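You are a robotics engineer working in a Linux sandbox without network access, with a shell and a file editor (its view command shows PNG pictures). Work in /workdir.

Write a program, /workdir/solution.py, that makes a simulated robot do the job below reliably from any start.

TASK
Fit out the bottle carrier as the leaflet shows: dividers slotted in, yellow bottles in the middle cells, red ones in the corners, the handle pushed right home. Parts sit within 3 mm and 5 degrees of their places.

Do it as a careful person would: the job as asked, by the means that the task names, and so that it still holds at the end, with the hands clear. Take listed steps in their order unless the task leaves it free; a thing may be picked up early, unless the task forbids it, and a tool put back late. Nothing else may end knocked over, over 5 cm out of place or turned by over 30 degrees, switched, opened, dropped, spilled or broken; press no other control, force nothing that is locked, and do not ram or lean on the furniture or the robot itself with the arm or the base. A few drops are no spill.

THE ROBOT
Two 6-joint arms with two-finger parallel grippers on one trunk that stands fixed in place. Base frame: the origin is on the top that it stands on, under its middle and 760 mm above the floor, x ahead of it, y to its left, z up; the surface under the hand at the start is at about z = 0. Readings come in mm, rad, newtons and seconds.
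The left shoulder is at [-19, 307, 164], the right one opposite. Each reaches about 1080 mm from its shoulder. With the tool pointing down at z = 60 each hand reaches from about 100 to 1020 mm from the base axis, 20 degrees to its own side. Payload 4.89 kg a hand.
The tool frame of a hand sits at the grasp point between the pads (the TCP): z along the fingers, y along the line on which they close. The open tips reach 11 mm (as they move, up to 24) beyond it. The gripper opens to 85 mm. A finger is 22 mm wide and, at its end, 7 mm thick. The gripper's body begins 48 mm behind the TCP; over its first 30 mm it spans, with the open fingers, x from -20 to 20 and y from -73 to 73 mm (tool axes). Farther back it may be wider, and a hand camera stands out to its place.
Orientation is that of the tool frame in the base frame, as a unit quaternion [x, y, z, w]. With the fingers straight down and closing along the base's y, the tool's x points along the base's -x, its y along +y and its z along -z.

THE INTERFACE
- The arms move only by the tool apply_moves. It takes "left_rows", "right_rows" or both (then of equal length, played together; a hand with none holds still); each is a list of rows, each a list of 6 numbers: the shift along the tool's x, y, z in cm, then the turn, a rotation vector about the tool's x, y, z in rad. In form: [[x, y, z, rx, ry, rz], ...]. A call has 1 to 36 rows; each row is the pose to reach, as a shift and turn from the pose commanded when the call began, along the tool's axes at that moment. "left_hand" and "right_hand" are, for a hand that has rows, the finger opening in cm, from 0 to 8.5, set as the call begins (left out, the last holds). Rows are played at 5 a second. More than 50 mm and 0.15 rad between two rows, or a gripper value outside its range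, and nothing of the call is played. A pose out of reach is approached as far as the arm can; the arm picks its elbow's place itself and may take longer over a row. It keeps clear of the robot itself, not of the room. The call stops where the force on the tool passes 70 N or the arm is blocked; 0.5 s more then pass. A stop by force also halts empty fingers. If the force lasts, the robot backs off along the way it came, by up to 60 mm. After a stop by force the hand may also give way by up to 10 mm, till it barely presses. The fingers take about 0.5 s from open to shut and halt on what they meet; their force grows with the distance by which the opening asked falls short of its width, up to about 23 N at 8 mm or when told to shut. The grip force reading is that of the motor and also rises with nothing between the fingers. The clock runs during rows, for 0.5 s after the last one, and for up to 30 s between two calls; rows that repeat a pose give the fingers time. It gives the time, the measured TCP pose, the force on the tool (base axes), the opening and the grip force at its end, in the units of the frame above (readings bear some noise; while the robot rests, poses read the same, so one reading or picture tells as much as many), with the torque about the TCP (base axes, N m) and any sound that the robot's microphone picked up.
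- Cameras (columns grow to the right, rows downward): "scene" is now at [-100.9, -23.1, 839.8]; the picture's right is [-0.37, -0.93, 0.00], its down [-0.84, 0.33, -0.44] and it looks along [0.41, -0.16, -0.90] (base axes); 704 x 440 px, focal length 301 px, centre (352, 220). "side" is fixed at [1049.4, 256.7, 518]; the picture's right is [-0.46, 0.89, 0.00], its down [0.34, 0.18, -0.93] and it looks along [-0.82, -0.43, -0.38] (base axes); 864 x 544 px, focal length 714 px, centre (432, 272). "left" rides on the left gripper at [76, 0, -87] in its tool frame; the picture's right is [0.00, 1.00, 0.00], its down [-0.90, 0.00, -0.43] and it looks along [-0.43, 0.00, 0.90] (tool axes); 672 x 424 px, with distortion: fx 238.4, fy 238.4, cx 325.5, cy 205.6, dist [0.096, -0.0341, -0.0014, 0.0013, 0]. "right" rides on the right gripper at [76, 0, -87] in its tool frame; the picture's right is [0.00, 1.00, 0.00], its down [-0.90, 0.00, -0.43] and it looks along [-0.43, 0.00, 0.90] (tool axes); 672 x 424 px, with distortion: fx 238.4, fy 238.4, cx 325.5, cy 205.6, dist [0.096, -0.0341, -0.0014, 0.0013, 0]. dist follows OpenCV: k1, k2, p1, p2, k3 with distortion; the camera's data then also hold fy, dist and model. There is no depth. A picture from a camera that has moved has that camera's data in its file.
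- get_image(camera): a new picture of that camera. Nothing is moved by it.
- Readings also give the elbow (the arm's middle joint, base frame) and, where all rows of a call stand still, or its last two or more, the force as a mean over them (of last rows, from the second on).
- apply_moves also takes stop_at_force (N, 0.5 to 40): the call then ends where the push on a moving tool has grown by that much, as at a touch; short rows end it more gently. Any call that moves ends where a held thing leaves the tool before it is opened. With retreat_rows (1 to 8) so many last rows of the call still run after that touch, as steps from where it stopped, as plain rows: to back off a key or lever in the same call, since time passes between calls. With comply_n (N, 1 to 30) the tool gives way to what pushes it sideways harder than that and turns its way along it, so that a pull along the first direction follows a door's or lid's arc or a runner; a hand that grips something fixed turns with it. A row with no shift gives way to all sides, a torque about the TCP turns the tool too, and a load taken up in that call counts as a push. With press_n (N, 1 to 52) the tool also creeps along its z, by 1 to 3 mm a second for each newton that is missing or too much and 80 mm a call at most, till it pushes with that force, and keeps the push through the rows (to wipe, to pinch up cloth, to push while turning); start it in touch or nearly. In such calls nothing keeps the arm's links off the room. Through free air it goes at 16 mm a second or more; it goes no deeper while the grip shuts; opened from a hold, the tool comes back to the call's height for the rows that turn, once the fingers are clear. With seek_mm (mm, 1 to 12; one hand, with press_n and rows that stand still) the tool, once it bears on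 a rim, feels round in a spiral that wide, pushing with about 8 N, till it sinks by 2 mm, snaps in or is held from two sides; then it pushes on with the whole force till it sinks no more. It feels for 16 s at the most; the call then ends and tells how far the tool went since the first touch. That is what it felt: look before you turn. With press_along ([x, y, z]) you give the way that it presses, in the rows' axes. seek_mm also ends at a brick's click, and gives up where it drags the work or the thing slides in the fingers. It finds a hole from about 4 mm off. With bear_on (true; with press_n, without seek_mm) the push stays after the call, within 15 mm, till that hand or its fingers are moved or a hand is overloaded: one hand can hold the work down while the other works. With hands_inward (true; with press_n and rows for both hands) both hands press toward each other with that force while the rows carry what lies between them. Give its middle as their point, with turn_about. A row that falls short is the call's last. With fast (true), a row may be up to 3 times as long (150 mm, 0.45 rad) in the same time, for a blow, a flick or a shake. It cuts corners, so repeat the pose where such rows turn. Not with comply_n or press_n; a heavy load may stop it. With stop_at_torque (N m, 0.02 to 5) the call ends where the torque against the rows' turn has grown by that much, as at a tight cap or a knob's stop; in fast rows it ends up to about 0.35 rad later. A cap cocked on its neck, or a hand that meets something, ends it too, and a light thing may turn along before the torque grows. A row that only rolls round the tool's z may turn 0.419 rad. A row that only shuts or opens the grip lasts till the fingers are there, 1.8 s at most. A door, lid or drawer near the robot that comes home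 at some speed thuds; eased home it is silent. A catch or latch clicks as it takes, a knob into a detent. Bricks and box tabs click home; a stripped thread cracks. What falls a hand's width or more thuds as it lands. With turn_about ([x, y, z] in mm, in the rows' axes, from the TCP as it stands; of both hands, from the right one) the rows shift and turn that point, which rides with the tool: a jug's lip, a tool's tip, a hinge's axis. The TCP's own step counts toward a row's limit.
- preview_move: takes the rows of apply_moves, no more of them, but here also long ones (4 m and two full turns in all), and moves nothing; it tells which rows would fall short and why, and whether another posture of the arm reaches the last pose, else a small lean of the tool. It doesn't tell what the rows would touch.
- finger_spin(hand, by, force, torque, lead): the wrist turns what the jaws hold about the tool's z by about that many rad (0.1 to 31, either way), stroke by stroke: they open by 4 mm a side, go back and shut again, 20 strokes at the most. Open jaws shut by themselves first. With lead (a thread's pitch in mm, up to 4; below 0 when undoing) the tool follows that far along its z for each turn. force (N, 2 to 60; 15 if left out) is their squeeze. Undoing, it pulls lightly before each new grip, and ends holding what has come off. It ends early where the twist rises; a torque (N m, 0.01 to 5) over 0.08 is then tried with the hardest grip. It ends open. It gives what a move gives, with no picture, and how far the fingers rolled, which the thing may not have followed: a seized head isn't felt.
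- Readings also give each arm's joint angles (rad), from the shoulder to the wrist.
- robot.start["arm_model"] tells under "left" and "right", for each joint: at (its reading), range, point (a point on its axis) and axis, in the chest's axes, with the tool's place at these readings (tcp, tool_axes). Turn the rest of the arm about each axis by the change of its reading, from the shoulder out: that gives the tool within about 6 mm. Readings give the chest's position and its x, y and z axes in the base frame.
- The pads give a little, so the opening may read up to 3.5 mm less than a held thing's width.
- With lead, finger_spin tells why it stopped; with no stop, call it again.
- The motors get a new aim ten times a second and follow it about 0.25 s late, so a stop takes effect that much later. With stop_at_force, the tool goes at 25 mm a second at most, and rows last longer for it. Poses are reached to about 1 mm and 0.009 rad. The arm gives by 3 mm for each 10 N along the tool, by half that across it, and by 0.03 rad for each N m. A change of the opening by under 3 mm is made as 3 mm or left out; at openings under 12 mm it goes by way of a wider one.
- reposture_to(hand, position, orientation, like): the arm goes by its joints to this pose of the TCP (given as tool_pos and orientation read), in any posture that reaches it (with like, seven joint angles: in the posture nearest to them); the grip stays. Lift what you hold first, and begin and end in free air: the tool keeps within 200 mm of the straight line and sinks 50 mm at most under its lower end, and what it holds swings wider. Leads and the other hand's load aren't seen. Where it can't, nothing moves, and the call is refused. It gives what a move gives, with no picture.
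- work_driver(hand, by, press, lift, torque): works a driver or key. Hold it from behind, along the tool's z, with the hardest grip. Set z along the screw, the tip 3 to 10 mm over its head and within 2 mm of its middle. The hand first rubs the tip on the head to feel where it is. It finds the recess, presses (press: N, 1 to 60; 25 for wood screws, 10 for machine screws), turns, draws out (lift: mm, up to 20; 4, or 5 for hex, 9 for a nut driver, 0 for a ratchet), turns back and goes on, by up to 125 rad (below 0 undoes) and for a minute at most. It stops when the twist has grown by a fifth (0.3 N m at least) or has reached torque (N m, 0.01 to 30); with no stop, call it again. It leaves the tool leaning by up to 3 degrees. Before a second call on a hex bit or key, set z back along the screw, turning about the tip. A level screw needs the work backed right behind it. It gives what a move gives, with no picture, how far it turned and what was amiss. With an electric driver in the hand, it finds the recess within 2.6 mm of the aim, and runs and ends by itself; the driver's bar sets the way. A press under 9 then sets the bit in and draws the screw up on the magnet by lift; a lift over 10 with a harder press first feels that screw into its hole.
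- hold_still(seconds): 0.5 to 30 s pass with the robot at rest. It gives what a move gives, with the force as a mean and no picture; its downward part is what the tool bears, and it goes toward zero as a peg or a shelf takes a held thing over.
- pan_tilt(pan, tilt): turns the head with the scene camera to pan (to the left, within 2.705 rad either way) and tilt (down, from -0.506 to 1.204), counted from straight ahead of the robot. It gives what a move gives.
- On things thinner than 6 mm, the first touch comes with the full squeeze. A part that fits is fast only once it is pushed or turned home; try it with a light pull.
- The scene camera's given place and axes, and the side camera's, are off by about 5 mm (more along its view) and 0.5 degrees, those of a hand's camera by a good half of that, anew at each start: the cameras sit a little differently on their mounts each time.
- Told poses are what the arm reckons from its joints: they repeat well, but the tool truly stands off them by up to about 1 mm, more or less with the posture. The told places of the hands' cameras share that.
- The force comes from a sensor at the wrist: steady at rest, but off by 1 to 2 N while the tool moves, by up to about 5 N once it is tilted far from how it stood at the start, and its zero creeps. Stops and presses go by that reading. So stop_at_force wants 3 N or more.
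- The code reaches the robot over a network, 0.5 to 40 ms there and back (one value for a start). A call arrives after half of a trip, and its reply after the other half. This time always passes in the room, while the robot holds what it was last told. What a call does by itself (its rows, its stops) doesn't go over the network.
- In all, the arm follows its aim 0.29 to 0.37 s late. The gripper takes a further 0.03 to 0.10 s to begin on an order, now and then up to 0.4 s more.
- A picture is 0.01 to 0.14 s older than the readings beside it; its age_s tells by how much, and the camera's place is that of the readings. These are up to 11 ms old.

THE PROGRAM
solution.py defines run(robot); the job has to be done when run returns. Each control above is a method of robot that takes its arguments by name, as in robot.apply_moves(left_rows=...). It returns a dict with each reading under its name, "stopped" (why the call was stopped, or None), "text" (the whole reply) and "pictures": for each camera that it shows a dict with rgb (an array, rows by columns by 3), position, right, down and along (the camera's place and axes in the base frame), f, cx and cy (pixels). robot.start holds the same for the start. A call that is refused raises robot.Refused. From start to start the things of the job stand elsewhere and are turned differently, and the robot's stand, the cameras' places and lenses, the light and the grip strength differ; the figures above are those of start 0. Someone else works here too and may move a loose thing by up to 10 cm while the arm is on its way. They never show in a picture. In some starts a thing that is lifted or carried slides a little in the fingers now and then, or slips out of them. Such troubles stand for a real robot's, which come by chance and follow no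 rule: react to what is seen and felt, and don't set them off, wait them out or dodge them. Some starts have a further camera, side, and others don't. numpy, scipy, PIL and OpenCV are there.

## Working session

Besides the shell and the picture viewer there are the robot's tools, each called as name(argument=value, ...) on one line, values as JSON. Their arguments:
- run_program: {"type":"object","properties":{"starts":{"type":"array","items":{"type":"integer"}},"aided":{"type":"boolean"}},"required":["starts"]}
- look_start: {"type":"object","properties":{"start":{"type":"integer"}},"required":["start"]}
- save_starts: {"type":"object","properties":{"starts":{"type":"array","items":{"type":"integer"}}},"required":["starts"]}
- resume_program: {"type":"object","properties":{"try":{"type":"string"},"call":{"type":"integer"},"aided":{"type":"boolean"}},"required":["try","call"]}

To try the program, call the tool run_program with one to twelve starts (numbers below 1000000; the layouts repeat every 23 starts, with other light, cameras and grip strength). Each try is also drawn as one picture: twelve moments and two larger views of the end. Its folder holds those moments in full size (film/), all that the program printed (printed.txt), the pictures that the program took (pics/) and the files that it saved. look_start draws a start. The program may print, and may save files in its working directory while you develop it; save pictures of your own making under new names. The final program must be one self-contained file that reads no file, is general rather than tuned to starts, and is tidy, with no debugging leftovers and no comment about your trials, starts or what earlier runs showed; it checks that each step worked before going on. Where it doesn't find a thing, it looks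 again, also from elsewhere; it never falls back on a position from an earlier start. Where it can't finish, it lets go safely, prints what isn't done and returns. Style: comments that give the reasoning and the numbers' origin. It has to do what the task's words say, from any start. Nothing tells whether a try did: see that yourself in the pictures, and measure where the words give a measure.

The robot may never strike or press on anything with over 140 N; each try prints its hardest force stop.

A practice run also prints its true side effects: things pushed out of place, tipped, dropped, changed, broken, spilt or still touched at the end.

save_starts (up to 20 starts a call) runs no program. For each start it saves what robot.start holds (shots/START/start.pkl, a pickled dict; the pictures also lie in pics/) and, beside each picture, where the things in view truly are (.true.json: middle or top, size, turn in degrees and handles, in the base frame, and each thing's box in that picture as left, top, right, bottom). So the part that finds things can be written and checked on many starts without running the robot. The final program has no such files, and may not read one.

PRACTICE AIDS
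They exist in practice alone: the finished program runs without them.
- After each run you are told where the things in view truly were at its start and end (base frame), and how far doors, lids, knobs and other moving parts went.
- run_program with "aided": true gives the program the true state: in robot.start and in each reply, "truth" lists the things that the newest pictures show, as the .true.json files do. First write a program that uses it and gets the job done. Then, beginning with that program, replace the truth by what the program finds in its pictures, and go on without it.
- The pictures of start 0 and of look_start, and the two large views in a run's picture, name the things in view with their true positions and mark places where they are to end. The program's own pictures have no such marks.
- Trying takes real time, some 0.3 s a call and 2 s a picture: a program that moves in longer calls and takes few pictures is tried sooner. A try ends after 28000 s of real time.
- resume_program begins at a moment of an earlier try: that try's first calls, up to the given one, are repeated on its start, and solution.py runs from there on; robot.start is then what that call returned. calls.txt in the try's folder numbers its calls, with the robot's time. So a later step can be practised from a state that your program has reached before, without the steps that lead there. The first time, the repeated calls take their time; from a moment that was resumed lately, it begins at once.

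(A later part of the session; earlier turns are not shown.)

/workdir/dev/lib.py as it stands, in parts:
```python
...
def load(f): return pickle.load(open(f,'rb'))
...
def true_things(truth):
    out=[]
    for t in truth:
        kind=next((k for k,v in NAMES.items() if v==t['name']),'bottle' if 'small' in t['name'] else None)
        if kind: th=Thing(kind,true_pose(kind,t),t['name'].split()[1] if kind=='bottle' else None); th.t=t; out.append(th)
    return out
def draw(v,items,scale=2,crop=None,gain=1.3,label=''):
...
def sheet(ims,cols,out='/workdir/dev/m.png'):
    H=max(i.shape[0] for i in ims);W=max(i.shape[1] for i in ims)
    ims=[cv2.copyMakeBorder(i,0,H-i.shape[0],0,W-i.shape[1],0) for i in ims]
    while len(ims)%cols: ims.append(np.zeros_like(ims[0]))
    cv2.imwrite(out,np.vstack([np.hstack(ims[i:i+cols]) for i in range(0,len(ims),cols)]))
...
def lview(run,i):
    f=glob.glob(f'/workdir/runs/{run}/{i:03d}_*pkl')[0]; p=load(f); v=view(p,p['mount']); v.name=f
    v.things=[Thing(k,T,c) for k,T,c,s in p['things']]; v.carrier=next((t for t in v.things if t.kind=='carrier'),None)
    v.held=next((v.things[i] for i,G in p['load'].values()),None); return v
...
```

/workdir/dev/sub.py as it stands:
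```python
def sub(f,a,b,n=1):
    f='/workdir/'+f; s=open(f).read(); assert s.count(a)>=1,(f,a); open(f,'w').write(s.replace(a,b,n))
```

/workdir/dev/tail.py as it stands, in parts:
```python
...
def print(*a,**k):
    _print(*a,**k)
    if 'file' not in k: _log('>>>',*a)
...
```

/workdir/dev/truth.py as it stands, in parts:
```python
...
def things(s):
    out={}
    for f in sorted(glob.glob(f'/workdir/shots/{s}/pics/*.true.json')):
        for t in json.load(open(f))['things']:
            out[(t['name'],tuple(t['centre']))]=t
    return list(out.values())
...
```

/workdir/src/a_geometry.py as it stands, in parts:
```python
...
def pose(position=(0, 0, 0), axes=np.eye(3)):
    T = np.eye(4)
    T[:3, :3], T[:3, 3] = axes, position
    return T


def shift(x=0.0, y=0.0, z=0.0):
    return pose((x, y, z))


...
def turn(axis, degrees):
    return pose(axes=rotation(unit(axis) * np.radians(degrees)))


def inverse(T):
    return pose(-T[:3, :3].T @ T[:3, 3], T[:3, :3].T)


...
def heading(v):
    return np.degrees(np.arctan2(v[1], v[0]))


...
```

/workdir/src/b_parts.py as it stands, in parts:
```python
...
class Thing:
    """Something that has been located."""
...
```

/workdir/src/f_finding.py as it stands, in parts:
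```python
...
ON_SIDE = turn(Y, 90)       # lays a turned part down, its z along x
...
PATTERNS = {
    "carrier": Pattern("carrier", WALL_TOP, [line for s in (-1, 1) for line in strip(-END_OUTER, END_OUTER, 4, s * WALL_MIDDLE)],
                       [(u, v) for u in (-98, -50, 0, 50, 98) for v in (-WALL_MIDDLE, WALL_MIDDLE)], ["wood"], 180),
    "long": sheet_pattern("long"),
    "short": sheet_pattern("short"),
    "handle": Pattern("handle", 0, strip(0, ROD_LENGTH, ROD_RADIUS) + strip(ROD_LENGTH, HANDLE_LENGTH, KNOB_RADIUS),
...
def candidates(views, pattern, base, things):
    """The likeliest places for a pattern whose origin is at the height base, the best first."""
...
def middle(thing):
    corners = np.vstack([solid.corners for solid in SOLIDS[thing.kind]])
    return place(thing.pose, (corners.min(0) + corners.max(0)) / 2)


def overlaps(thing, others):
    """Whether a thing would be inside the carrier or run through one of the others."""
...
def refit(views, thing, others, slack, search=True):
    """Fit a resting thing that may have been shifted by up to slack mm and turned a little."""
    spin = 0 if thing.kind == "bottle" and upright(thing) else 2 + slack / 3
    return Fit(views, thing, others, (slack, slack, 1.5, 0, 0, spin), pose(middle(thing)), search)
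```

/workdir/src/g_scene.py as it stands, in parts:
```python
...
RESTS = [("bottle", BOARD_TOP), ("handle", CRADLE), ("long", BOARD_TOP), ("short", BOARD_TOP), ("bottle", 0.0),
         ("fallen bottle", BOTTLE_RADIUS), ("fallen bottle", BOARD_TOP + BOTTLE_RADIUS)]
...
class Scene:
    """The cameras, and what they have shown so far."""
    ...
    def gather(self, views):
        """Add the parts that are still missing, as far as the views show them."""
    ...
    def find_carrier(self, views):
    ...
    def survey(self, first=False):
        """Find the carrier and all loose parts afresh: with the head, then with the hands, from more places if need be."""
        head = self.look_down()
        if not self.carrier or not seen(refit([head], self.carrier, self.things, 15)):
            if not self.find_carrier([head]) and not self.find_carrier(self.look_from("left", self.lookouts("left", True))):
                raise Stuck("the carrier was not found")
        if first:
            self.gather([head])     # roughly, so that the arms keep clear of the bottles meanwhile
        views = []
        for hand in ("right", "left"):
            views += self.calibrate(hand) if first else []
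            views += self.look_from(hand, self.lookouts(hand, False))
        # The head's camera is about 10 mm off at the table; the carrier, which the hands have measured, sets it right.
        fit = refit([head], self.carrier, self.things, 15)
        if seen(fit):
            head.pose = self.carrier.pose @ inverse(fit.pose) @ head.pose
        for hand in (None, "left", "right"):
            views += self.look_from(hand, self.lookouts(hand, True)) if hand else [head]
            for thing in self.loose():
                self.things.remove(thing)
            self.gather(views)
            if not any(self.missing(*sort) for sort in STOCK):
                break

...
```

```bash
cd /workdir/dev; cat > t_head.py <<'E'
from lib import *
import types
for run in ('015_start0','015_start6','015_start8','015_start15'):
    v=lview(run,1); print(run,v.name)
    b=types.SimpleNamespace(things=[],load={})
    sc=Scene(b); t=time.time()
    ok=sc.find_carrier([v]); print(' carrier',ok, ok and middle(sc.carrier))
    if ok:
        print('  support',refit([v],sc.carrier,sc.things,15).support)
        sc.gather([v])
        T=true_things(v.p['truth'])
        for th in sc.things[2:]:
            ts=[x for x in T if x.kind==th.kind and x.colour==th.colour]
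            d=min((np.linalg.norm(middle(th)-x.t['centre']) for x in ts),default=-1)
            print('   ',th.kind,th.colour,middle(th),round(d,1))
    print(time.time()-t)
E
python t_head.py; ls ../runs/015_start8 | tail -20; grep -n -A60 "STEP ('handle'" ../runs/015_start8/log.txt | cut -c1-220
```

```text
015_start0 /workdir/runs/015_start0/001_look_down.pkl
 carrier True [ 221.36 -116.18  110.34]
  support 0.8569054807400307
    bottle yellow [ 218.28 -299.48   96.51] 4.8
    bottle red [ 202.81 -505.48   96.5 ] 6.4
    bottle red [ 312.76 -388.68   96.53] 4.6
    bottle red [ 217.94 -387.82   96.55] 5.1
    bottle red [ 313.19 -298.47   96.54] 4.1
    bottle yellow [ 312.23 -477.17   96.48] 5.3
    handle None [163.36 157.37  30.99] 6.2
    long None [391.63 165.39  51.51] 2.5
    short None [268.12  86.23  60.  ] 2.4
    short None [147.   -71.09  60.  ] 197.3
3.0436720848083496
015_start6 /workdir/runs/015_start6/001_look_down.pkl
 carrier True [ 224.05 -105.8   110.33]
  support 0.857251199684581
    bottle yellow [ 222.33 -310.23   96.48] 10.9
    bottle red [ 220.37 -485.61   96.53] 12.7
    bottle red [ 315.27 -398.46   96.53] 10.9
    bottle red [ 221.45 -397.28   96.54] 12.0
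    bottle yellow [ 301.41 -484.1    96.5 ] 12.2
    bottle red [ 170.88 -423.42   96.61] 55.0
    handle None [148.69 167.94  30.96] 3.9
    long None [377.01 171.53  51.53] 12.6
    short None [254.34 184.53  59.89] 11.6
    short None [250.73  93.76  60.  ] 10.8
2.892653703689575
015_start8 /workdir/runs/015_start8/001_look_down.pkl
 carrier True [226.9  -16.64 109.96]
  support 0.7783652708493585
    bottle yellow [ 212.07 -217.48   96.51] 1.2
    bottle red [ 306.98 -303.49   96.52] 2.1
    bottle red [ 194.86 -391.85   96.52] 3.1
    bottle red [ 285.35 -206.88   96.54] 0.8
    bottle red [ 213.06 -305.08   96.55] 2.2
    bottle yellow [ 309.14 -390.68   96.51] 2.3
    handle None [168.12 270.65  31.  ] 4.2
    long None [394.92 269.93  51.6 ] 5.3
    short None [151.38 -52.55  60.07] 267.4
    short None [272.75 281.54  59.94] 5.4
2.7463250160217285
015_start15 /workdir/runs/015_start15/001_look_down.pkl
 carrier True [229.6  -67.26 110.58]
  support 0.8172730844754439
    bottle yellow [ 229.72 -252.36   96.52] 7.5
    bottle red [ 230.32 -341.05   96.58] 8.4
    bottle red [ 242.38 -459.18   96.55] 9.9
    bottle red [ 325.78 -341.28   96.53] 9.8
    bottle yellow [ 326.71 -429.11   96.49] 11.0
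    bottle red [ 264.9  -296.04   96.52] 58.6
    handle None [170.74 198.02  30.98] 4.8
    long None [400.12 203.2   51.55] 7.5
    short None [277.42 121.79  59.98] 7.5
    short None [275.78 212.54  60.  ] 6.0
2.848872661590576
063_review.pkl
064_sight.pkl
065_sight.pkl
066_sight.pkl
067_in_place.pkl
068_review.pkl
069_review.pkl
070_sight.pkl
071_sight.pkl
072_push_home.pkl
073_push_home.pkl
074_sight.pkl
075_in_place.pkl
calls.txt
film
film.png
log.txt
pics
printed.txt
solution.py
436:=== STEP ('handle', None) [-117.0, 0.0, 199.0]
437-CHOSE handle [164.0, 269.0, 31.0] 8.7 ('left', [-12.0, 0.0, 162.0], 'lean', 10.0) cpu 37
438-  r t531.0 n22 f p[400.3, -284.2, 730.6] F[1.7, -1.5, -1.0] M[0.22, -0.04, 0.02] w46.0 travel<park<travel 
439-  l t535.2 n18 f p[163.4, 228.6, 267.1] F[0.5, 0.5, -0.7] M[-0.04, 0.07, 0.02] w40.0 travel<take<fetch 
440-PIC 068_review left review<take<fetch cpu 37
441-      fit handle s0.83 n154 [0.3, 1.1, 0.0, -0.1] sd[0.14, 0.38, 0.45, 0.11] ERR[0.5, 0.5, -0.4] tilt 90/90.0 refit
442-  l t543.6 n10 f8.0 p[163.5, 229.4, 96.9] F[0.3, 0.3, -0.1] M[-0.03, 0.05, 0.0] w40.0 take<fetch<_step 
443-PIC 069_review left review<take<fetch cpu 37
444-      fit handle s0.80 n134 [0.1, -1.8, 0.1, 0.0] sd[0.08, 0.5, 0.47, 0.07] ERR[0.6, -1.3, -0.3] tilt 90/90.0 refit
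445-  l t547.4 n8 f8.0 p[163.4, 227.8, 42.3] F[0.1, 1.0, 0.2] M[-0.11, 0.02, 0.0] w40.0 take<fetch<_step 
446-  l t549.0 n4 f p[163.4, 227.8, 42.3] F[-0.3, 0.7, -0.6] M[-0.04, -0.03, 0.01] w15.5 grip<shut<take 
447-  l t551.1 n7 f p[164.3, 227.8, 82.3] F[0.5, 0.8, -1.3] M[-0.08, 0.08, 0.0] w15.5 lift<fetch<_step 
448-  l t553.7 n10 f p[163.6, 227.7, 262.8] F[0.4, 0.9, -1.2] M[-0.1, 0.06, -0.01] w15.5 lift<fetch<_step 
449-  l t558.7 n21 f p[224.6, -305.8, 263.0] F[-0.4, -0.4, -1.4] M[0.08, -0.06, 0.0] w15.5 travel<carry<arrive 
450-PIC 070_sight left sight<arrive<fetch cpu 37
451-      fit handle s0.66 n91 [-0.4, 0.5, -0.6, -0.0, -0.2, 0.1] sd[1.47, 0.08, 0.64, 0.16, 0.72, 0.07] ERR[0.4, -1.2, -0.4] tilt 90/89.7 measure_load
452-      fit handle s0.66 n91 [-0.4, 0.5, -0.6, -0.0, -0.2, 0.1] sd[1.48, 0.08, 0.64, 0.16, 0.72, 0.07] ERR[0.4, -1.2, -0.4] tilt 90/89.7 measure_load
453-      fit carrier s0.69 n62 [-0.1, 1.8, -0.0, 0.1] sd[0.44, 0.26, 0.47, 0.33] ERR[0.8, 0.7, 0.1] tilt 0/0.0 dyaw -0.0 refit
454-  l t562.3 n8 f8.0 p[225.0, -303.0, 210.4] F[0.4, 0.9, -0.9] M[-0.1, 0.05, 0.01] w15.5 advance<fetch<_step 
455-PIC 071_sight left sight<advance<fetch cpu 37
456-      fit handle s0.64 n92 [0.0, -0.1, 0.1, 0.0, 0.1, -0.0] sd[1.47, 0.08, 0.65, 0.16, 0.75, 0.07] ERR[0.4, -1.4, -0.0] tilt 90/89.8 measure_load
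457-      fit handle s0.64 n92 [0.0, -0.1, 0.1, 0.0, 0.1, -0.0] sd[1.47, 0.08, 0.65, 0.16, 0.75, 0.07] ERR[0.4, -1.4, -0.0] tilt 90/89.8 measure_load
458-      fit carrier s0.66 n42 [0.0, 0.1, -0.1, -0.2] sd[0.46, 0.27, 0.48, 0.27] ERR[0.9, 0.8, -0.0] tilt 0/0.0 dyaw -0.2 refit
459-  l t565.4 n7 f8.0 p[224.3, -263.6, 210.4] F[1.3, 0.2, -1.1] M[-0.04, 0.1, -0.06] w15.5 advance<fetch<_step 
460-  l t571.2 n6 f6.0 p[224.8, -142.0, 210.5] F[0.3, 0.2, -0.8] M[0.01, 0.01, -0.02] w15.5 push<_step 
461-  l t572.8 n4 f p[224.9, -142.0, 210.4] F[-0.2, 0.3, -0.2] M[-0.02, -0.03, -0.01] w40.0 grip<release<_step 
462-  l t574.6 n6 f p[224.9, -141.9, 261.0] F[0.3, 0.4, -0.6] M[-0.04, 0.06, 0.0] w40.0 rise<_step 
463-  l t576.1 n4 f p[224.7, -142.1, 268.2] F[-0.2, 0.9, -1.2] M[-0.07, -0.03, -0.03] w40.0 rise<_step 
464-  l t579.7 n15 f p[226.5, -31.5, 300.6] F[-0.4, 0.2, -0.1] M[0.0, -0.05, 0.01] w40.0 travel<push_home<_step 
465-PIC 072_push_home left push_home<_step cpu 38
466-  l t583.6 n16 f p[225.7, -30.7, 300.4] F[0.2, 0.2, -1.1] M[0.02, 0.04, 0.0] w40.0 travel<push_home<_step 
467-PIC 073_push_home left push_home<_step cpu 38
468-      fit handle s0.54 n252 [-3.8, -0.1, -0.1, -8.3, 0.3] sd[0.69, 0.11, 0.27, 0.48, 0.11] ERR[0.4, -1.5, 0.0] tilt 81/81.7 push_home
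469-CHOSE handle [225.0, -101.0, 197.0] 1.2 ('left', [-12.0, 0.0, 50.0], 'lean', 2.0) cpu 38
470-  l t585.5 n5 f p[225.8, -28.8, 268.4] F[0.5, -0.2, -0.2] M[0.04, 0.07, 0.02] w40.0 travel<push_home<_step 
471-  l t589.2 n5 f8.0 p[225.5, -28.7, 198.6] F[0.1, 0.5, 0.1] M[-0.06, 0.0, 0.01] w40.0 push_home<_step 
472-  l t591.0 n4 f p[225.4, -28.7, 198.6] F[-0.3, 0.2, 0.1] M[-0.03, 0.03, -0.03] w15.5 grip<shut<push_home 
473-  l t594.7 n10 f8.0 p[226.1, 14.4, 210.2] F[0.2, 0.2, -0.9] M[0.03, 0.02, 0.0] w15.5 advance<push_home<_step 
474-PIC 074_sight left sight<advance<push_home cpu 38
475-      fit handle s0.54 n63 [1.1, 0.3, 0.5, -0.0, 0.7, 0.1] sd[0.74, 0.11, 1.48, 0.17, 1.67, 0.1] ERR[0.0, -0.4, -1.6] tilt 89/90.5 measure_load
476-      fit handle s0.57 n64 [2.0, 0.4, 1.4, -0.0, 0.2, 0.1] sd[0.4, 0.1, 1.42, 0.16, 1.59, 0.1] ERR[0.1, 0.7, -1.7] tilt 89/90.0 measure_load
477-      fit handle s0.57 n64 [2.1, 0.4, 1.5, -0.0, 0.1, 0.1] sd[0.43, 0.1, 1.6, 0.16, 1.94, 0.1] ERR[0.1, 0.7, -1.6] tilt 89/89.9 measure_load
478-      fit carrier s0.51 n128 [-0.6, -3.8, -0.3, 0.0] sd[0.17, 0.14, 0.34, 0.17] ERR[0.3, -3.0, -0.3] tilt 0/0.0 dyaw -0.2 refit
479-  l t597.2 n7 f8.0 p[225.5, 34.6, 212.7] F[0.4, -0.8, 3.3] M[0.17, 0.05, 0.0] w15.5 advance<push_home<_step 
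480-  l t598.8 n4 f6.0 p[225.5, 48.1, 212.7] F[0.0, -1.8, 4.0] M[0.16, 0.07, 0.03] w15.5 push<push_home<_step 
481-  l t600.8 n4 f p[225.5, 48.3, 212.7] F[0.5, 0.2, -1.1] M[0.02, 0.06, 0.01] w40.0 grip<release<push_home 
482-  l t602.7 n6 f p[225.3, 49.5, 261.0] F[0.3, 0.3, -1.2] M[-0.01, 0.04, 0.0] w40.0 rise<push_home<_step 
483-  l t604.1 n4 f p[225.5, 49.2, 266.7] F[-0.1, 0.2, -1.5] M[0.02, 0.0, -0.01] w40.0 rise<push_home<_step 
484-PIC 075_in_place left in_place<_step cpu 38
485-      fit carrier s0.56 n299 [0.0, 2.7, 0.2, -0.0] sd[0.15, 0.15, 0.34, 0.09] ERR[0.3, -0.3, -0.1] tilt 0/0.0 dyaw -0.2 refit
486-      fit handle s0.79 n95 [0.4, 1.2, -0.1] sd[0.1, 0.37, 1.32] ERR[0.7, 0.9, -0.2] tilt 90/90.0 in_place
487-IN_PLACE True
488->>> The carrier is fitted out.
```

```bash
cd /workdir/dev; python - <<'E'
from sub import sub
sub('src/g_scene.py','''        if first:
            self.gather([head])     # roughly, so that the arms keep clear of the bottles meanwhile
''','')
E
ls ../runs/015_start6 | head -20; cat > t_head.py <<'E'
from lib import *
import types
for run in ('015_start0','015_start6','015_start8','015_start15'):
    fs=sorted(glob.glob(f'/workdir/runs/{run}/0*pkl')); n=next(i for i,f in enumerate(fs) if 'review' in f)
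    last=lview(run,n+1); mounts={}
    for i in range(n+1): p=load(fs[i]); mounts[p['camera']]=p['mount']
    V=[lview(run,i+1) for i in range(n)]
    for v in V: v.pose=v.told@mounts[v.p['camera']]
    head=V[0]; hands=[v for v in V if v.p['camera']!='scene'][-10:]
    T=true_things(head.p['truth'])
    for usehead in (0,1):
        b=types.SimpleNamespace(things=[],load={}); sc=Scene(b); sc.carrier=Thing('carrier',last.carrier.pose); sc.things.append(sc.carrier)
        if usehead:
            fit=refit([head],sc.carrier,sc.things,15); head.pose=sc.carrier.pose@inverse(fit.pose)@head.pose
        t=time.time(); V2=hands+[head]*usehead; sc.gather(V2); out=[]
        for th in sc.things[2:]:
            ts=[x for x in T if x.kind==th.kind and x.colour==th.colour]
            d=min((np.linalg.norm(middle(th)-x.t['centre']) for x in ts),default=-1)
            out.append(f"{th.kind[0]}{d:.1f}/{refit(V2,th,sc.things,2,False).support:.2f}")
        print(run,len(V2),*out,round(time.time()-t))
E
python t_head.py
```

```text
001_look_down.pkl
002_survey.pkl
003_survey.pkl
004_survey.pkl
005_survey.pkl
006_calibrate.pkl
007_calibrate.pkl
008_calibrate.pkl
009_survey.pkl
010_survey.pkl
011_calibrate.pkl
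012_calibrate.pkl
013_calibrate.pkl
014_survey.pkl
015_survey.pkl
016_survey.pkl
017_survey.pkl
018_survey.pkl
019_survey.pkl
020_survey.pkl
015_start0 10 b2.0/0.75 b1.8/0.71 b1.9/0.71 b2.0/0.67 b1.8/0.66 b1.7/0.74 h0.9/0.81 l1.4/0.72 s0.8/0.74 s1.0/0.70 16
015_start0 11 b2.0/0.77 b2.0/0.73 b1.8/0.71 b2.0/0.68 b1.7/0.74 b1.8/0.69 h0.9/0.81 l1.5/0.71 s0.9/0.74 s1.1/0.68 16
015_start6 10 b1.9/0.46 b1.3/0.46 b1.5/0.49 b2.0/0.54 b1.6/0.52 h0.3/0.65 l1.3/0.56 s2.8/0.63 s2.5/0.57 22
015_start6 11 b1.4/0.53 b2.0/0.59 b1.3/0.53 b1.6/0.58 b2.0/0.51 h1.0/0.67 l1.1/0.56 s3.0/0.64 s2.7/0.59 21
015_start8 10 b2.0/0.67 b1.8/0.67 b1.7/0.62 b1.7/0.56 b1.5/0.57 b1.7/0.58 h1.0/0.73 l1.5/0.68 s1.0/0.70 s0.7/0.62 15
015_start8 11 b1.9/0.70 b1.8/0.68 b1.6/0.62 b1.7/0.58 b1.2/0.57 b1.7/0.59 h1.0/0.75 l1.5/0.65 s1.1/0.68 s0.9/0.62 16
015_start15 10 b0.9/0.59 b1.0/0.54 b0.9/0.56 b1.3/0.52 b0.7/0.47 h0.9/0.71 l1.2/0.59 s0.2/0.63 s0.6/0.58 b1.5/0.57 18
015_start15 11 b0.8/0.60 b0.8/0.55 b0.7/0.50 b1.2/0.51 b0.5/0.44 h1.0/0.74 l1.1/0.58 s0.1/0.61 s0.6/0.53 b1.4/0.58 20
```

```bash
cd /workdir/dev; sed -i "s/hands=\[v for v in V if v.p\['camera'\]!='scene'\]\[-10:\]/hands=V[5:15]/" t_head.py; python t_head.py; grep -n "discover\|KNOWN" ../runs/015_start6/log.txt | head -50
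```

```text
015_start0 10 b2.0/0.75 b1.8/0.71 b1.9/0.71 b2.0/0.67 b1.8/0.66 b1.7/0.74 h0.9/0.81 l1.4/0.72 s0.8/0.74 s1.0/0.70 16
015_start0 11 b2.0/0.77 b2.0/0.73 b1.8/0.71 b2.0/0.68 b1.7/0.74 b1.8/0.69 h0.9/0.81 l1.5/0.71 s0.9/0.74 s1.1/0.68 16
015_start6 10 b1.4/0.55 b0.8/0.55 b1.1/0.53 b3.7/0.49 b1.6/0.47 h1.1/0.60 l2.3/0.54 s2.6/0.63 s3.0/0.64 20
015_start6 11 b1.4/0.60 b0.7/0.62 b1.1/0.59 b3.1/0.52 b1.2/0.55 h1.6/0.66 l2.2/0.56 s2.7/0.66 s3.0/0.66 22
015_start8 10 b2.0/0.67 b1.8/0.67 b1.7/0.62 b1.7/0.56 b1.5/0.57 b1.7/0.58 h1.0/0.73 l1.5/0.68 s1.0/0.70 s0.7/0.62 15
015_start8 11 b1.9/0.70 b1.8/0.68 b1.6/0.62 b1.7/0.58 b1.2/0.57 b1.7/0.59 h1.0/0.75 l1.5/0.65 s1.1/0.68 s0.9/0.62 17
015_start15 10 b0.9/0.59 b1.0/0.54 b0.9/0.56 b1.3/0.52 b0.7/0.47 h0.9/0.71 l1.2/0.59 s0.2/0.63 s0.6/0.58 b1.5/0.57 19
015_start15 11 b0.8/0.60 b0.8/0.55 b0.7/0.50 b1.2/0.51 b0.5/0.44 h1.0/0.74 l1.1/0.58 s0.1/0.61 s0.6/0.53 b1.4/0.58 21
6:      discover carrier 1 None
15:      discover carrier 4 (0.58, 1127, [220.3, -119.1, 111.7])
16:      discover bottle 1 None
17:      discover handle 1 None
18:      discover long 1 None
19:      discover short 1 None
20:      discover bottle 1 None
21:      discover fallen bottle 1 None
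22:      discover fallen bottle 1 None
46:      discover bottle 11 (0.54, 876, [223.3, -321.5, 98.2])
47:      discover bottle 11 (0.48, 529, [222.2, -498.2, 96.9])
48:      discover bottle 11 (0.52, 610, [223.4, -408.7, 97.9])
49:      discover bottle 11 (0.49, 799, [316.3, -412.3, 97.2])
50:      discover bottle 11 (0.47, 429, [303.4, -497.4, 96.9])
51:      discover bottle 11 None
52:      discover handle 11 (0.59, 1076, [150.0, 164.1, 31.6])
53:      discover long 11 (0.53, 1400, [377.6, 157.6, 52.9])
54:      discover short 11 (0.62, 1060, [251.9, 82.3, 61.7])
55:      discover short 11 (0.63, 915, [255.1, 172.1, 61.8])
56:      discover bottle 11 None
57:      discover fallen bottle 11 None
58:      discover fallen bottle 11 None
67:      discover bottle 15 (0.5, 1085, [223.1, -321.1, 98.6])
68:      discover bottle 15 (0.45, 647, [222.1, -498.2, 97.1])
69:      discover bottle 15 (0.49, 767, [222.0, -409.0, 98.4])
70:      discover bottle 15 (0.47, 1022, [315.7, -411.2, 98.0])
71:      discover bottle 15 None
72:      discover handle 15 (0.55, 1679, [149.7, 164.1, 32.0])
73:      discover long 15 (0.5, 2228, [377.1, 157.7, 53.2])
74:      discover short 15 (0.56, 1652, [251.7, 82.6, 61.7])
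75:      discover short 15 (0.6, 1559, [255.2, 172.4, 61.7])
76:      discover bottle 15 None
77:      discover fallen bottle 15 None
78:      discover fallen bottle 15 None
88:      discover bottle 19 (0.48, 1683, [223.5, -320.7, 98.6])
89:      discover bottle 19 (0.47, 1159, [222.4, -497.5, 98.3])
90:      discover bottle 19 (0.51, 1317, [223.1, -408.3, 98.5])
91:      discover bottle 19 (0.42, 1643, [316.3, -410.1, 98.3])
92:      discover bottle 19 (0.45, 1032, [303.4, -496.5, 98.0])
93:      discover bottle 19 None
94:      discover handle 19 (0.55, 1918, [149.7, 164.1, 31.9])
95:      discover long 19 (0.53, 2682, [377.1, 157.8, 53.4])
96:      discover short 19 (0.56, 2014, [251.9, 82.6, 62.0])
97:      discover short 19 (0.59, 1825, [255.2, 172.4, 61.8])
98:      discover bottle 19 None
99:      discover fallen bottle 19 None
100:      discover fallen bottle 19 None
101:   KNOWN carrier None [225.5, -117.8, 111.7] 
102:   KNOWN bottle yellow [223.5, -320.7, 98.6] 
103:   KNOWN bottle red [222.4, -497.5, 98.3] 
```

```bash
cd /workdir/dev; grep -n "discover fallen\|KNOWN bottle\|STEP\|>>>" ../runs/015_start6/log.txt | cut -c1-150; cat > t_lie2.py <<'E'
from lib import *
import types
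run='015_start6'
fs=sorted(glob.glob(f'/workdir/runs/{run}/0*pkl')); n=next(i for i,f in enumerate(fs) if 'review' in f)
last=lview(run,n+1); mounts={}
for i in range(n+1): p=load(fs[i]); mounts[p['camera']]=p['mount']
V=[lview(run,i+1) for i in range(n)]
for v in V: v.pose=v.told@mounts[v.p['camera']]
head=V[0]; T=true_things(head.p['truth'])
t=[x for x in T if x.kind=='bottle' and x.t['tilt']>45][0]; print(t.t)
th=Thing('bottle',pose(t.t['centre'])@turn(Z,-72)@shift(-82.5)@ON_SIDE,'red')
oth=last.things
fit=refit([head],last.carrier,[oth[0]],15); head.pose=last.carrier.pose@inverse(fit.pose)@head.pose
for i,v in enumerate(V):
    f=refit([v],th,oth,4); print(i+1,v.p['camera'],round(f.support,2),f.count,f.numbers)
f=refit(V[5:15]+[head],th,oth,4); print(f.support,f.count,f.numbers)
for sc,c in islice(candidates(V[5:15]+[head],PATTERNS['fallen bottle'],28,oth),6): print(sc,middle(c),heading(c.pose[:3,2]),c.colour,overlaps(c,oth))
sheet([draw(V[i],[(th,oth)],1.5) for i in (0,8,9,19)],2)
E
python t_lie2.py
```

```text
21:      discover fallen bottle 1 None
22:      discover fallen bottle 1 None
57:      discover fallen bottle 11 None
58:      discover fallen bottle 11 None
77:      discover fallen bottle 15 None
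78:      discover fallen bottle 15 None
99:      discover fallen bottle 19 None
100:      discover fallen bottle 19 None
102:   KNOWN bottle yellow [223.5, -320.7, 98.6] 
103:   KNOWN bottle red [222.4, -497.5, 98.3] 
104:   KNOWN bottle red [223.1, -408.3, 98.5] 
105:   KNOWN bottle red [316.3, -410.1, 98.3] 
106:   KNOWN bottle yellow [303.4, -496.5, 98.0] 
111:=== STEP ('long', None) [0.0, 0.0, 8.0]
156:=== STEP ('short', None) [33.0, 0.0, 8.0]
201:=== STEP ('short', None) [-33.0, 0.0, 8.0]
255:=== STEP ('bottle', 'yellow') [0.0, 33.0, 8.0]
296:=== STEP ('bottle', 'yellow') [0.0, -33.0, 8.0]
333:=== STEP ('bottle', 'red') [66.0, 33.0, 8.0]
376:=== STEP ('bottle', 'red') [66.0, -33.0, 8.0]
383:      discover fallen bottle 1 None
384:      discover fallen bottle 1 None
420:=== STEP ('bottle', 'red') [-66.0, 33.0, 8.0]
431:>>> The red bottle: it slipped from the fingers. Looking again.
464:      discover fallen bottle 5 (0.47, 367, [434.7, -371.9, 28.3])
469:   KNOWN bottle yellow [254.3, -117.5, 92.4] seated
470:   KNOWN bottle yellow [188.3, -116.9, 92.4] seated
471:   KNOWN bottle red [253.7, -183.5, 92.4] seated
472:   KNOWN bottle red [187.7, -182.9, 92.4] seated
473:   KNOWN bottle red [221.5, -499.7, 96.7] 
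475:   KNOWN bottle red [434.7, -371.9, 28.3] 
513:=== STEP ('bottle', 'red') [-66.0, -33.0, 8.0]
522:>>> The red bottle: the fingers met something on their way down. Looking again.
554:      discover fallen bottle 5 (0.45, 384, [434.9, -372.1, 28.3])
559:   KNOWN bottle yellow [254.4, -117.2, 92.2] seated
560:   KNOWN bottle yellow [188.4, -116.6, 92.2] seated
561:   KNOWN bottle red [253.8, -183.2, 92.2] seated
562:   KNOWN bottle red [187.8, -182.6, 92.2] seated
563:   KNOWN bottle red [255.1, -51.2, 92.2] seated
565:   KNOWN bottle red [434.9, -372.1, 28.3] 
575:>>> The red bottle: the fingers met something on their way down. Looking again.
607:      discover fallen bottle 5 None
608:      discover fallen bottle 5 None
620:      discover fallen bottle 9 (0.43, 688, [433.9, -370.7, 28.0])
625:   KNOWN bottle yellow [254.6, -117.3, 91.9] seated
626:   KNOWN bottle yellow [188.6, -116.6, 91.9] seated
627:   KNOWN bottle red [253.9, -183.3, 91.9] seated
628:   KNOWN bottle red [187.9, -182.6, 91.9] seated
629:   KNOWN bottle red [255.2, -51.3, 91.9] seated
631:   KNOWN bottle red [433.9, -370.7, 28.0] 
693:=== STEP ('handle', None) [-117.0, 0.0, 199.0]
733:>>> The handle: the carrier is not where it was. Looking again.
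778:   KNOWN bottle yellow [254.5, -117.3, 92.2] seated
779:   KNOWN bottle yellow [188.5, -116.7, 92.2] seated
780:   KNOWN bottle red [253.8, -183.3, 92.2] seated
781:   KNOWN bottle red [187.8, -182.7, 92.2] seated
782:   KNOWN bottle red [255.1, -51.3, 92.2] seated
783:   KNOWN bottle red [189.1, -50.7, 92.2] seated
823:>>> The handle: the carrier is not where it was. Looking again.
868:   KNOWN bottle yellow [254.4, -117.4, 92.0] seated
869:   KNOWN bottle yellow [188.4, -116.7, 92.0] seated
870:   KNOWN bottle red [253.7, -183.4, 92.0] seated
871:   KNOWN bottle red [187.7, -182.7, 92.0] seated
872:   KNOWN bottle red [255.0, -51.4, 92.0] seated
873:   KNOWN bottle red [189.0, -50.7, 92.0] seated
913:>>> The handle: the carrier is not where it was. Looking again.
958:   KNOWN bottle yellow [254.4, -117.3, 92.1] seated
959:   KNOWN bottle yellow [188.5, -116.6, 92.1] seated
960:   KNOWN bottle red [253.8, -183.3, 92.1] seated
961:   KNOWN bottle red [187.8, -182.6, 92.1] seated
962:   KNOWN bottle red [255.1, -51.3, 92.1] seated
963:   KNOWN bottle red [189.1, -50.6, 92.1] seated
1003:>>> The handle: the carrier is not where it was. Looking again.
1048:   KNOWN bottle yellow [254.4, -117.5, 92.0] seated
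1049:   KNOWN bottle yellow [188.4, -116.9, 92.0] seated
1050:   KNOWN bottle red [253.8, -183.5, 92.0] seated
1051:   KNOWN bottle red [187.8, -182.8, 92.0] seated
1052:   KNOWN bottle red [255.0, -51.5, 92.0] seated
1053:   KNOWN bottle red [189.0, -50.9, 92.0] seated
1093:>>> The handle: the carrier is not where it was. Looking again.
1138:   KNOWN bottle yellow [254.4, -117.3, 92.3] seated
1139:   KNOWN bottle yellow [188.4, -116.6, 92.3] seated
1140:   KNOWN bottle red [253.8, -183.3, 92.3] seated
1141:   KNOWN bottle red [187.8, -182.6, 92.3] seated
1142:   KNOWN bottle red [255.1, -51.3, 92.3] seated
1143:   KNOWN bottle red [189.1, -50.6, 92.3] seated
1145:>>> Stopped: the handle could not be put in.
1146:>>> Not done: handle.
{'name': 'small red bottle', 'centre': [436.0, -365.0, 28.0], 'size': [56.0, 56.0, 165.0], 'yaw': -162.0, 'tilt': 90, 'foot_top_z': [-11.0, 67.0]}
1 scene 0.68 132 [ 1.09  0.1   0.03 -1.21]
2 left 0.71 132 [-1.77 -3.21  0.24 -0.97]
3 left 0.56 52 [-0.81 -3.68  0.56  1.03]
4 left 0.0 0 [0. 0. 0. 0.]
5 left 0.0 0 [0. 0. 0. 0.]
6 right 0.54 43 [-0.25 -1.19  0.11 -0.88]
7 right 0.47 18 [ 1.01  0.88  0.01 -0.99]
8 right 0.56 51 [ 0.96 -4.98  0.3   0.18]
9 right 0.55 114 [ 1.56 -1.53  0.01 -1.05]
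10 right 0.62 123 [ 2.07 -1.01 -0.14 -1.06]
11 left 0.4 26 [-0.74 -0.73  0.01 -0.27]
12 left 0.47 47 [ 1.59 -5.82  0.32 -0.16]
13 left 0.35 33 [-0.83 -0.84  0.05  0.16]
14 left 0.61 132 [-1.71 -4.24  0.44 -1.09]
15 left 0.46 60 [-0.78 -4.86  0.68  0.57]
16 left 0.7 132 [-0.71 -2.74  0.12 -1.1 ]
17 left 0.71 124 [-2.58 -3.99  0.49 -0.92]
18 left 0.33 45 [-0.16 -4.19  0.63  1.  ]
19 left 0.0 7 [0. 0. 0. 0.]
20 right 0.66 132 [-0.22 -1.9   0.02 -0.87]
21 right 0.69 122 [ 0.66 -0.63 -0.18 -0.84]
22 right 0.7 97 [ 1.36 -1.23  0.1  -0.36]
23 right 0.52 164 [ 1.77  0.07 -0.18 -0.99]
0.4019488207080232 773 [-0.39 -1.73  0.35  0.45]
0.1057835 [ 437.49 -368.46   28.  ] -72.00000000000001 red False
0.080719 [304.5 172.   28. ] 0.0 yellow True
0.05034521 [221.95  64.62  28.  ] 174.0 yellow True
0.046031058 [221.5  88.   28. ] 180.0 yellow True
0.041779343 [178.  -91.5  28. ] 90.0 yellow True
0.04145177 [304.05 146.62  28.  ] 6.000000000000001 yellow True
```

View /workdir/dev/m.png

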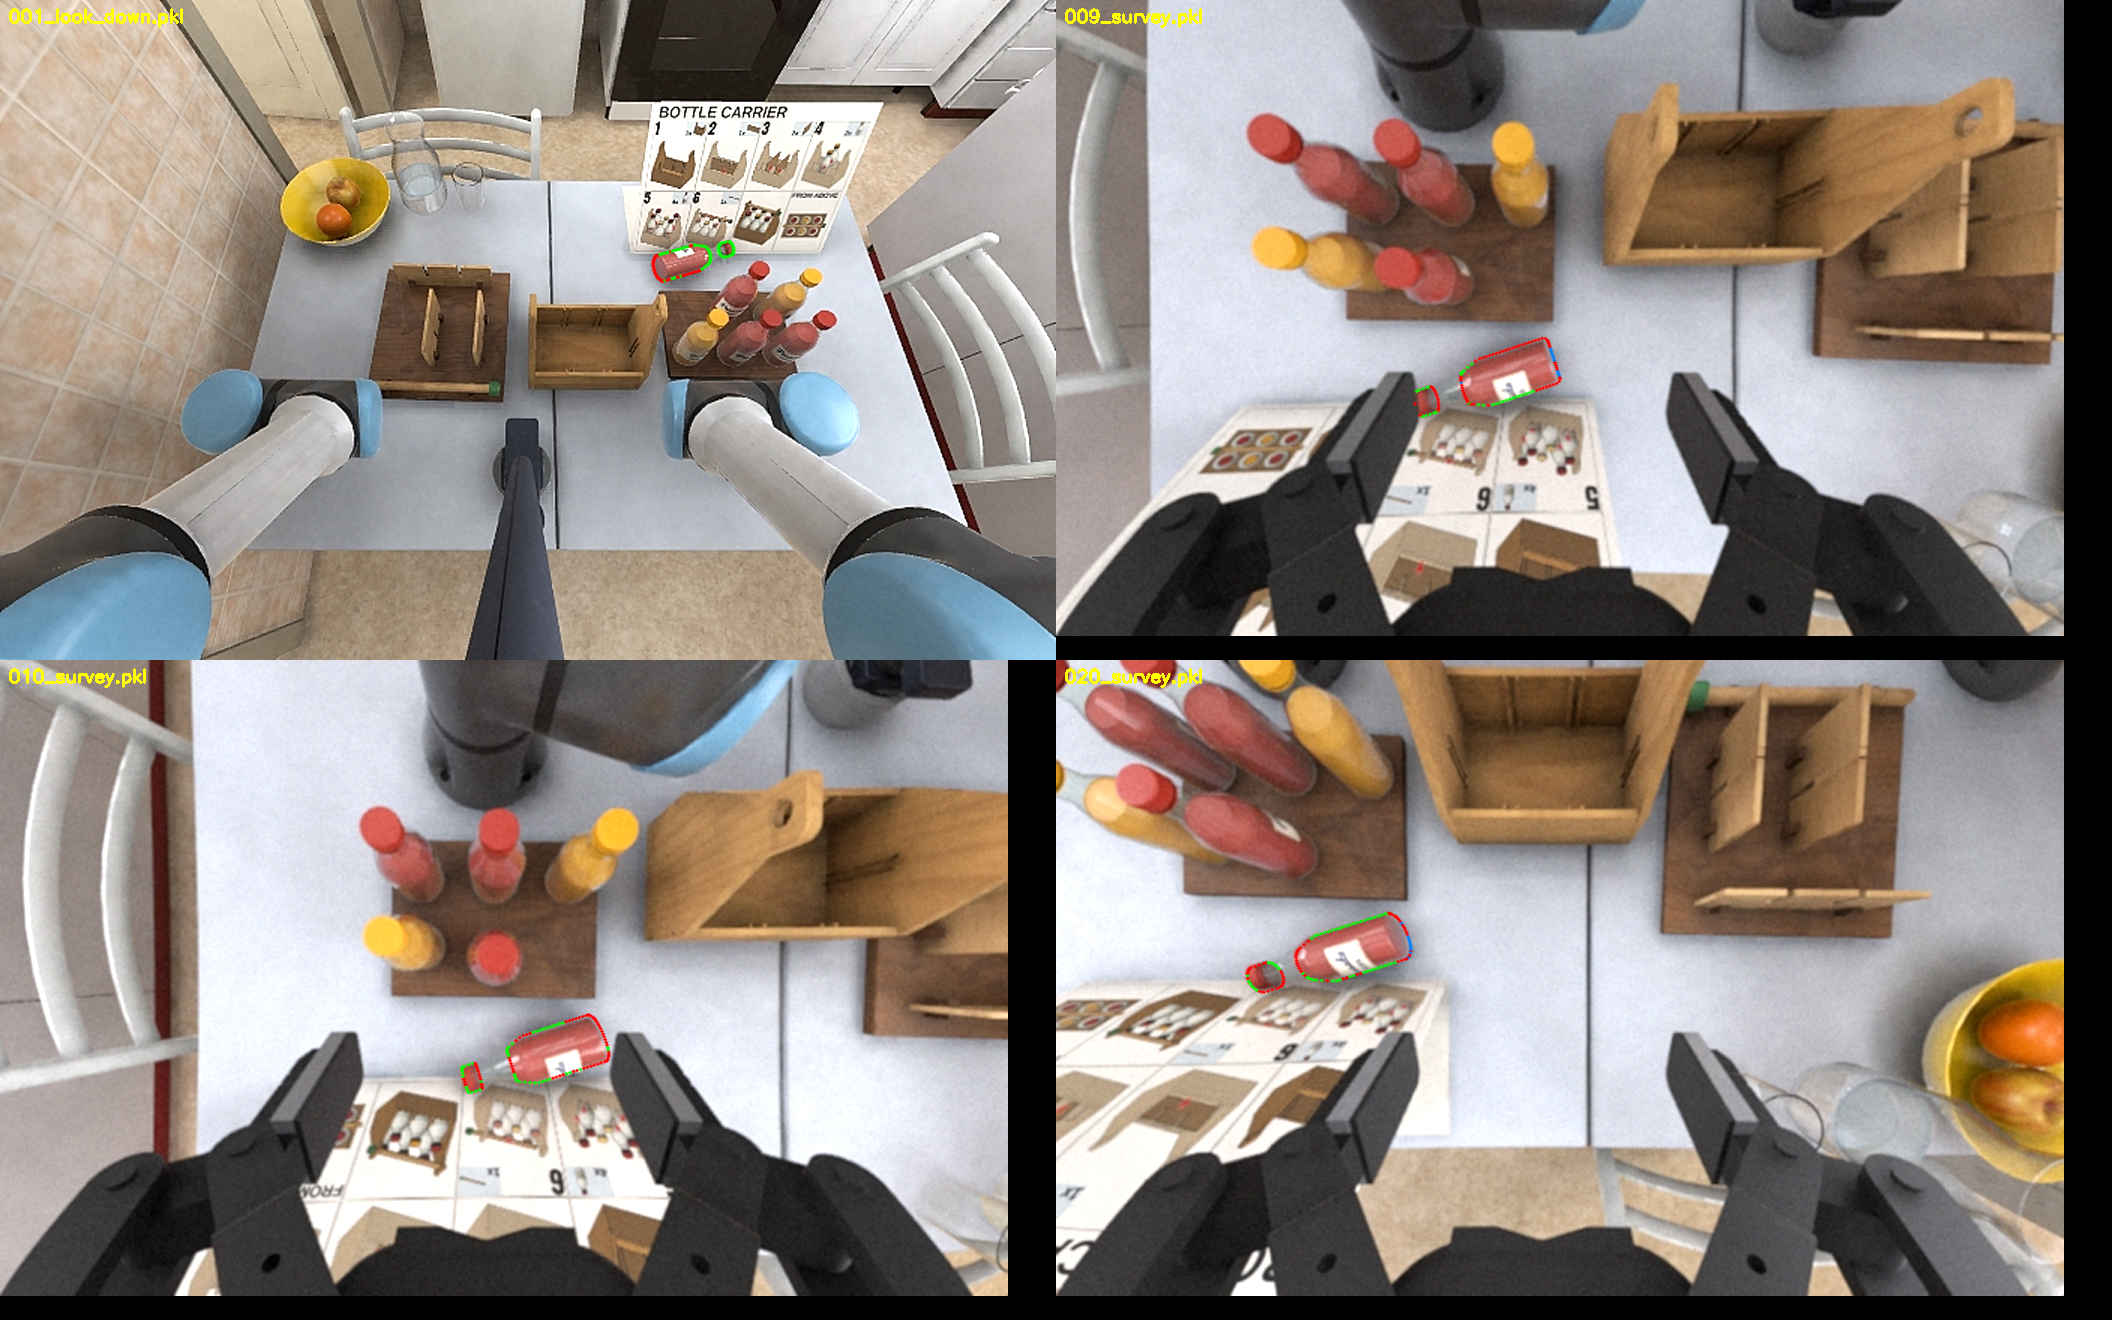

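```bash
cd /workdir/dev; cat > t_disc.py <<'E'
from lib import *
import types
for run in sys.argv[1:]:
    fs=sorted(glob.glob(f'/workdir/runs/{run}/0*pkl')); n=next(i for i,f in enumerate(fs) if 'review' in f)
    last=lview(run,n+1); mounts={}
    for i in range(n+1): p=load(fs[i]); mounts[p['camera']]=p['mount']
    V=[lview(run,i+1) for i in range(n)]
    for v in V: v.pose=v.told@mounts[v.p['camera']]
    head=V[0]; T=true_things(head.p['truth']); base=[last.things[0],last.carrier]
    fit=refit([head],last.carrier,base,15); head.pose=last.carrier.pose@inverse(fit.pose)@head.pose
    V2=V[5:15]+[head]
    for name,z in RESTS:
        out=[]
        for sc,th in islice(((s,t) for s,t in candidates(V2,PATTERNS[name],z,base) if not overlaps(t,base)),9 if name=='bottle' and z else 5):
            oth=base+[t for t in last.things[2:] if np.linalg.norm(middle(t)-middle(th))>25]
            if overlaps(th,oth): continue
            f=refit(V2,th,oth,8); th2=Thing(th.kind,f.pose)
            S=[refit([v],th2,oth,4,False) for v in V2]
            d=min(np.linalg.norm(middle(th2)-x.t['centre']) for x in T if x.kind==th.kind)
            out.append(f"{'T' if d<6 else 'n' if d<25 else 'F'} {sc:.2f} {f.support:.2f}/{np.average([s.support for s in S],weights=[s.count+1e-6 for s in S]):.2f}")
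        print(run,name,z,' | '.join(out),flush=True)
E
python t_disc.py 015_start0 015_start6 > /tmp/a.txt & python t_disc.py 015_start8 015_start15 > /tmp/b.txt; wait; cat /tmp/a.txt /tmp/b.txt
```

```text
015_start0 bottle 14.0 T 0.30 0.77/0.79 | T 0.28 0.71/0.75 | T 0.27 0.68/0.74 | T 0.25 0.71/0.73 | T 0.24 0.69/0.72 | T 0.22 0.75/0.78 | F 0.04 0.28/0.28 | F 0.04 0.23/0.26 | F 0.04 0.16/0.17
015_start0 handle 31.0 T 0.23 0.81/0.84 | F 0.02 0.29/0.30
015_start0 long 14.0 T 0.21 0.70/0.76
015_start0 short 14.0 T 0.26 0.74/0.80 | T 0.16 0.69/0.73 | F 0.14 0.27/0.29 | F 0.13 0.42/0.46
015_start0 bottle 0.0 n 0.21 0.39/0.50 | n 0.20 0.39/0.48 | n 0.19 0.41/0.43 | n 0.19 0.39/0.57 | n 0.16 0.45/0.56
015_start0 fallen bottle 28.0 
015_start0 fallen bottle 42.0 
015_start6 bottle 14.0 T 0.32 0.60/0.72 | T 0.29 0.62/0.66 | T 0.24 0.52/0.66 | T 0.24 0.58/0.65 | T 0.24 0.55/0.63 | F 0.04 0.21/0.25 | F 0.04 0.20/0.21 | F 0.04 0.17/0.19 | F 0.04 0.13/0.14
015_start6 handle 31.0 T 0.19 0.65/0.83
015_start6 long 14.0 T 0.22 0.56/0.72 | F 0.07 0.31/0.40 | F 0.05 0.25/0.29
015_start6 short 14.0 T 0.24 0.65/0.78 | T 0.21 0.66/0.75 | F 0.16 0.33/0.34 | F 0.14 0.23/0.40
015_start6 bottle 0.0 n 0.20 0.33/0.39 | n 0.18 0.30/0.44 | n 0.18 0.33/0.46 | n 0.13 0.38/0.44 | n 0.12 0.35/0.46
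015_start6 fallen bottle 28.0 T 0.11 0.38/0.57
015_start6 fallen bottle 42.0 n 0.12 0.41/0.46
015_start8 bottle 14.0 T 0.27 0.71/0.74 | T 0.25 0.61/0.65 | T 0.25 0.69/0.71 | T 0.24 0.59/0.61 | T 0.23 0.58/0.63 | T 0.20 0.60/0.64 | F 0.05 0.24/0.29 | F 0.04 0.21/0.23 | F 0.04 0.15/0.17
015_start8 handle 31.0 T 0.20 0.75/0.82
015_start8 long 14.0 T 0.19 0.65/0.68 | F 0.10 0.29/0.32
015_start8 short 14.0 T 0.23 0.68/0.73 | T 0.14 0.63/0.67 | F 0.12 0.27/0.30 | F 0.12 0.26/0.32
015_start8 bottle 0.0 n 0.18 0.39/0.44 | n 0.18 0.36/0.54 | n 0.17 0.37/0.41 | n 0.17 0.36/0.50 | n 0.16 0.43/0.49
015_start8 fallen bottle 28.0 
015_start8 fallen bottle 42.0 
015_start15 bottle 14.0 T 0.31 0.60/0.68 | T 0.26 0.49/0.58 | T 0.25 0.54/0.62 | T 0.24 0.52/0.57 | T 0.20 0.44/0.55 | F 0.05 0.07/0.07 | F 0.04 0.06/0.06 | F 0.04 0.20/0.20
015_start15 handle 31.0 T 0.22 0.74/0.77 | n 0.02 0.21/0.21
015_start15 long 14.0 T 0.20 0.58/0.63 | F 0.07 0.29/0.35
015_start15 short 14.0 T 0.29 0.61/0.70 | T 0.20 0.54/0.64 | F 0.13 0.25/0.37 | F 0.13 0.34/0.44 | F 0.12 0.27/0.31
015_start15 bottle 0.0 n 0.18 0.26/0.36 | n 0.18 0.29/0.44 | n 0.17 0.29/0.40 | n 0.15 0.33/0.50 | n 0.14 0.34/0.42
015_start15 fallen bottle 28.0 T 0.17 0.58/0.63 | T 0.06 0.19/0.22
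015_start15 fallen bottle 42.0 n 0.06 0.13/0.17 | n 0.05 0.16/0.18
```

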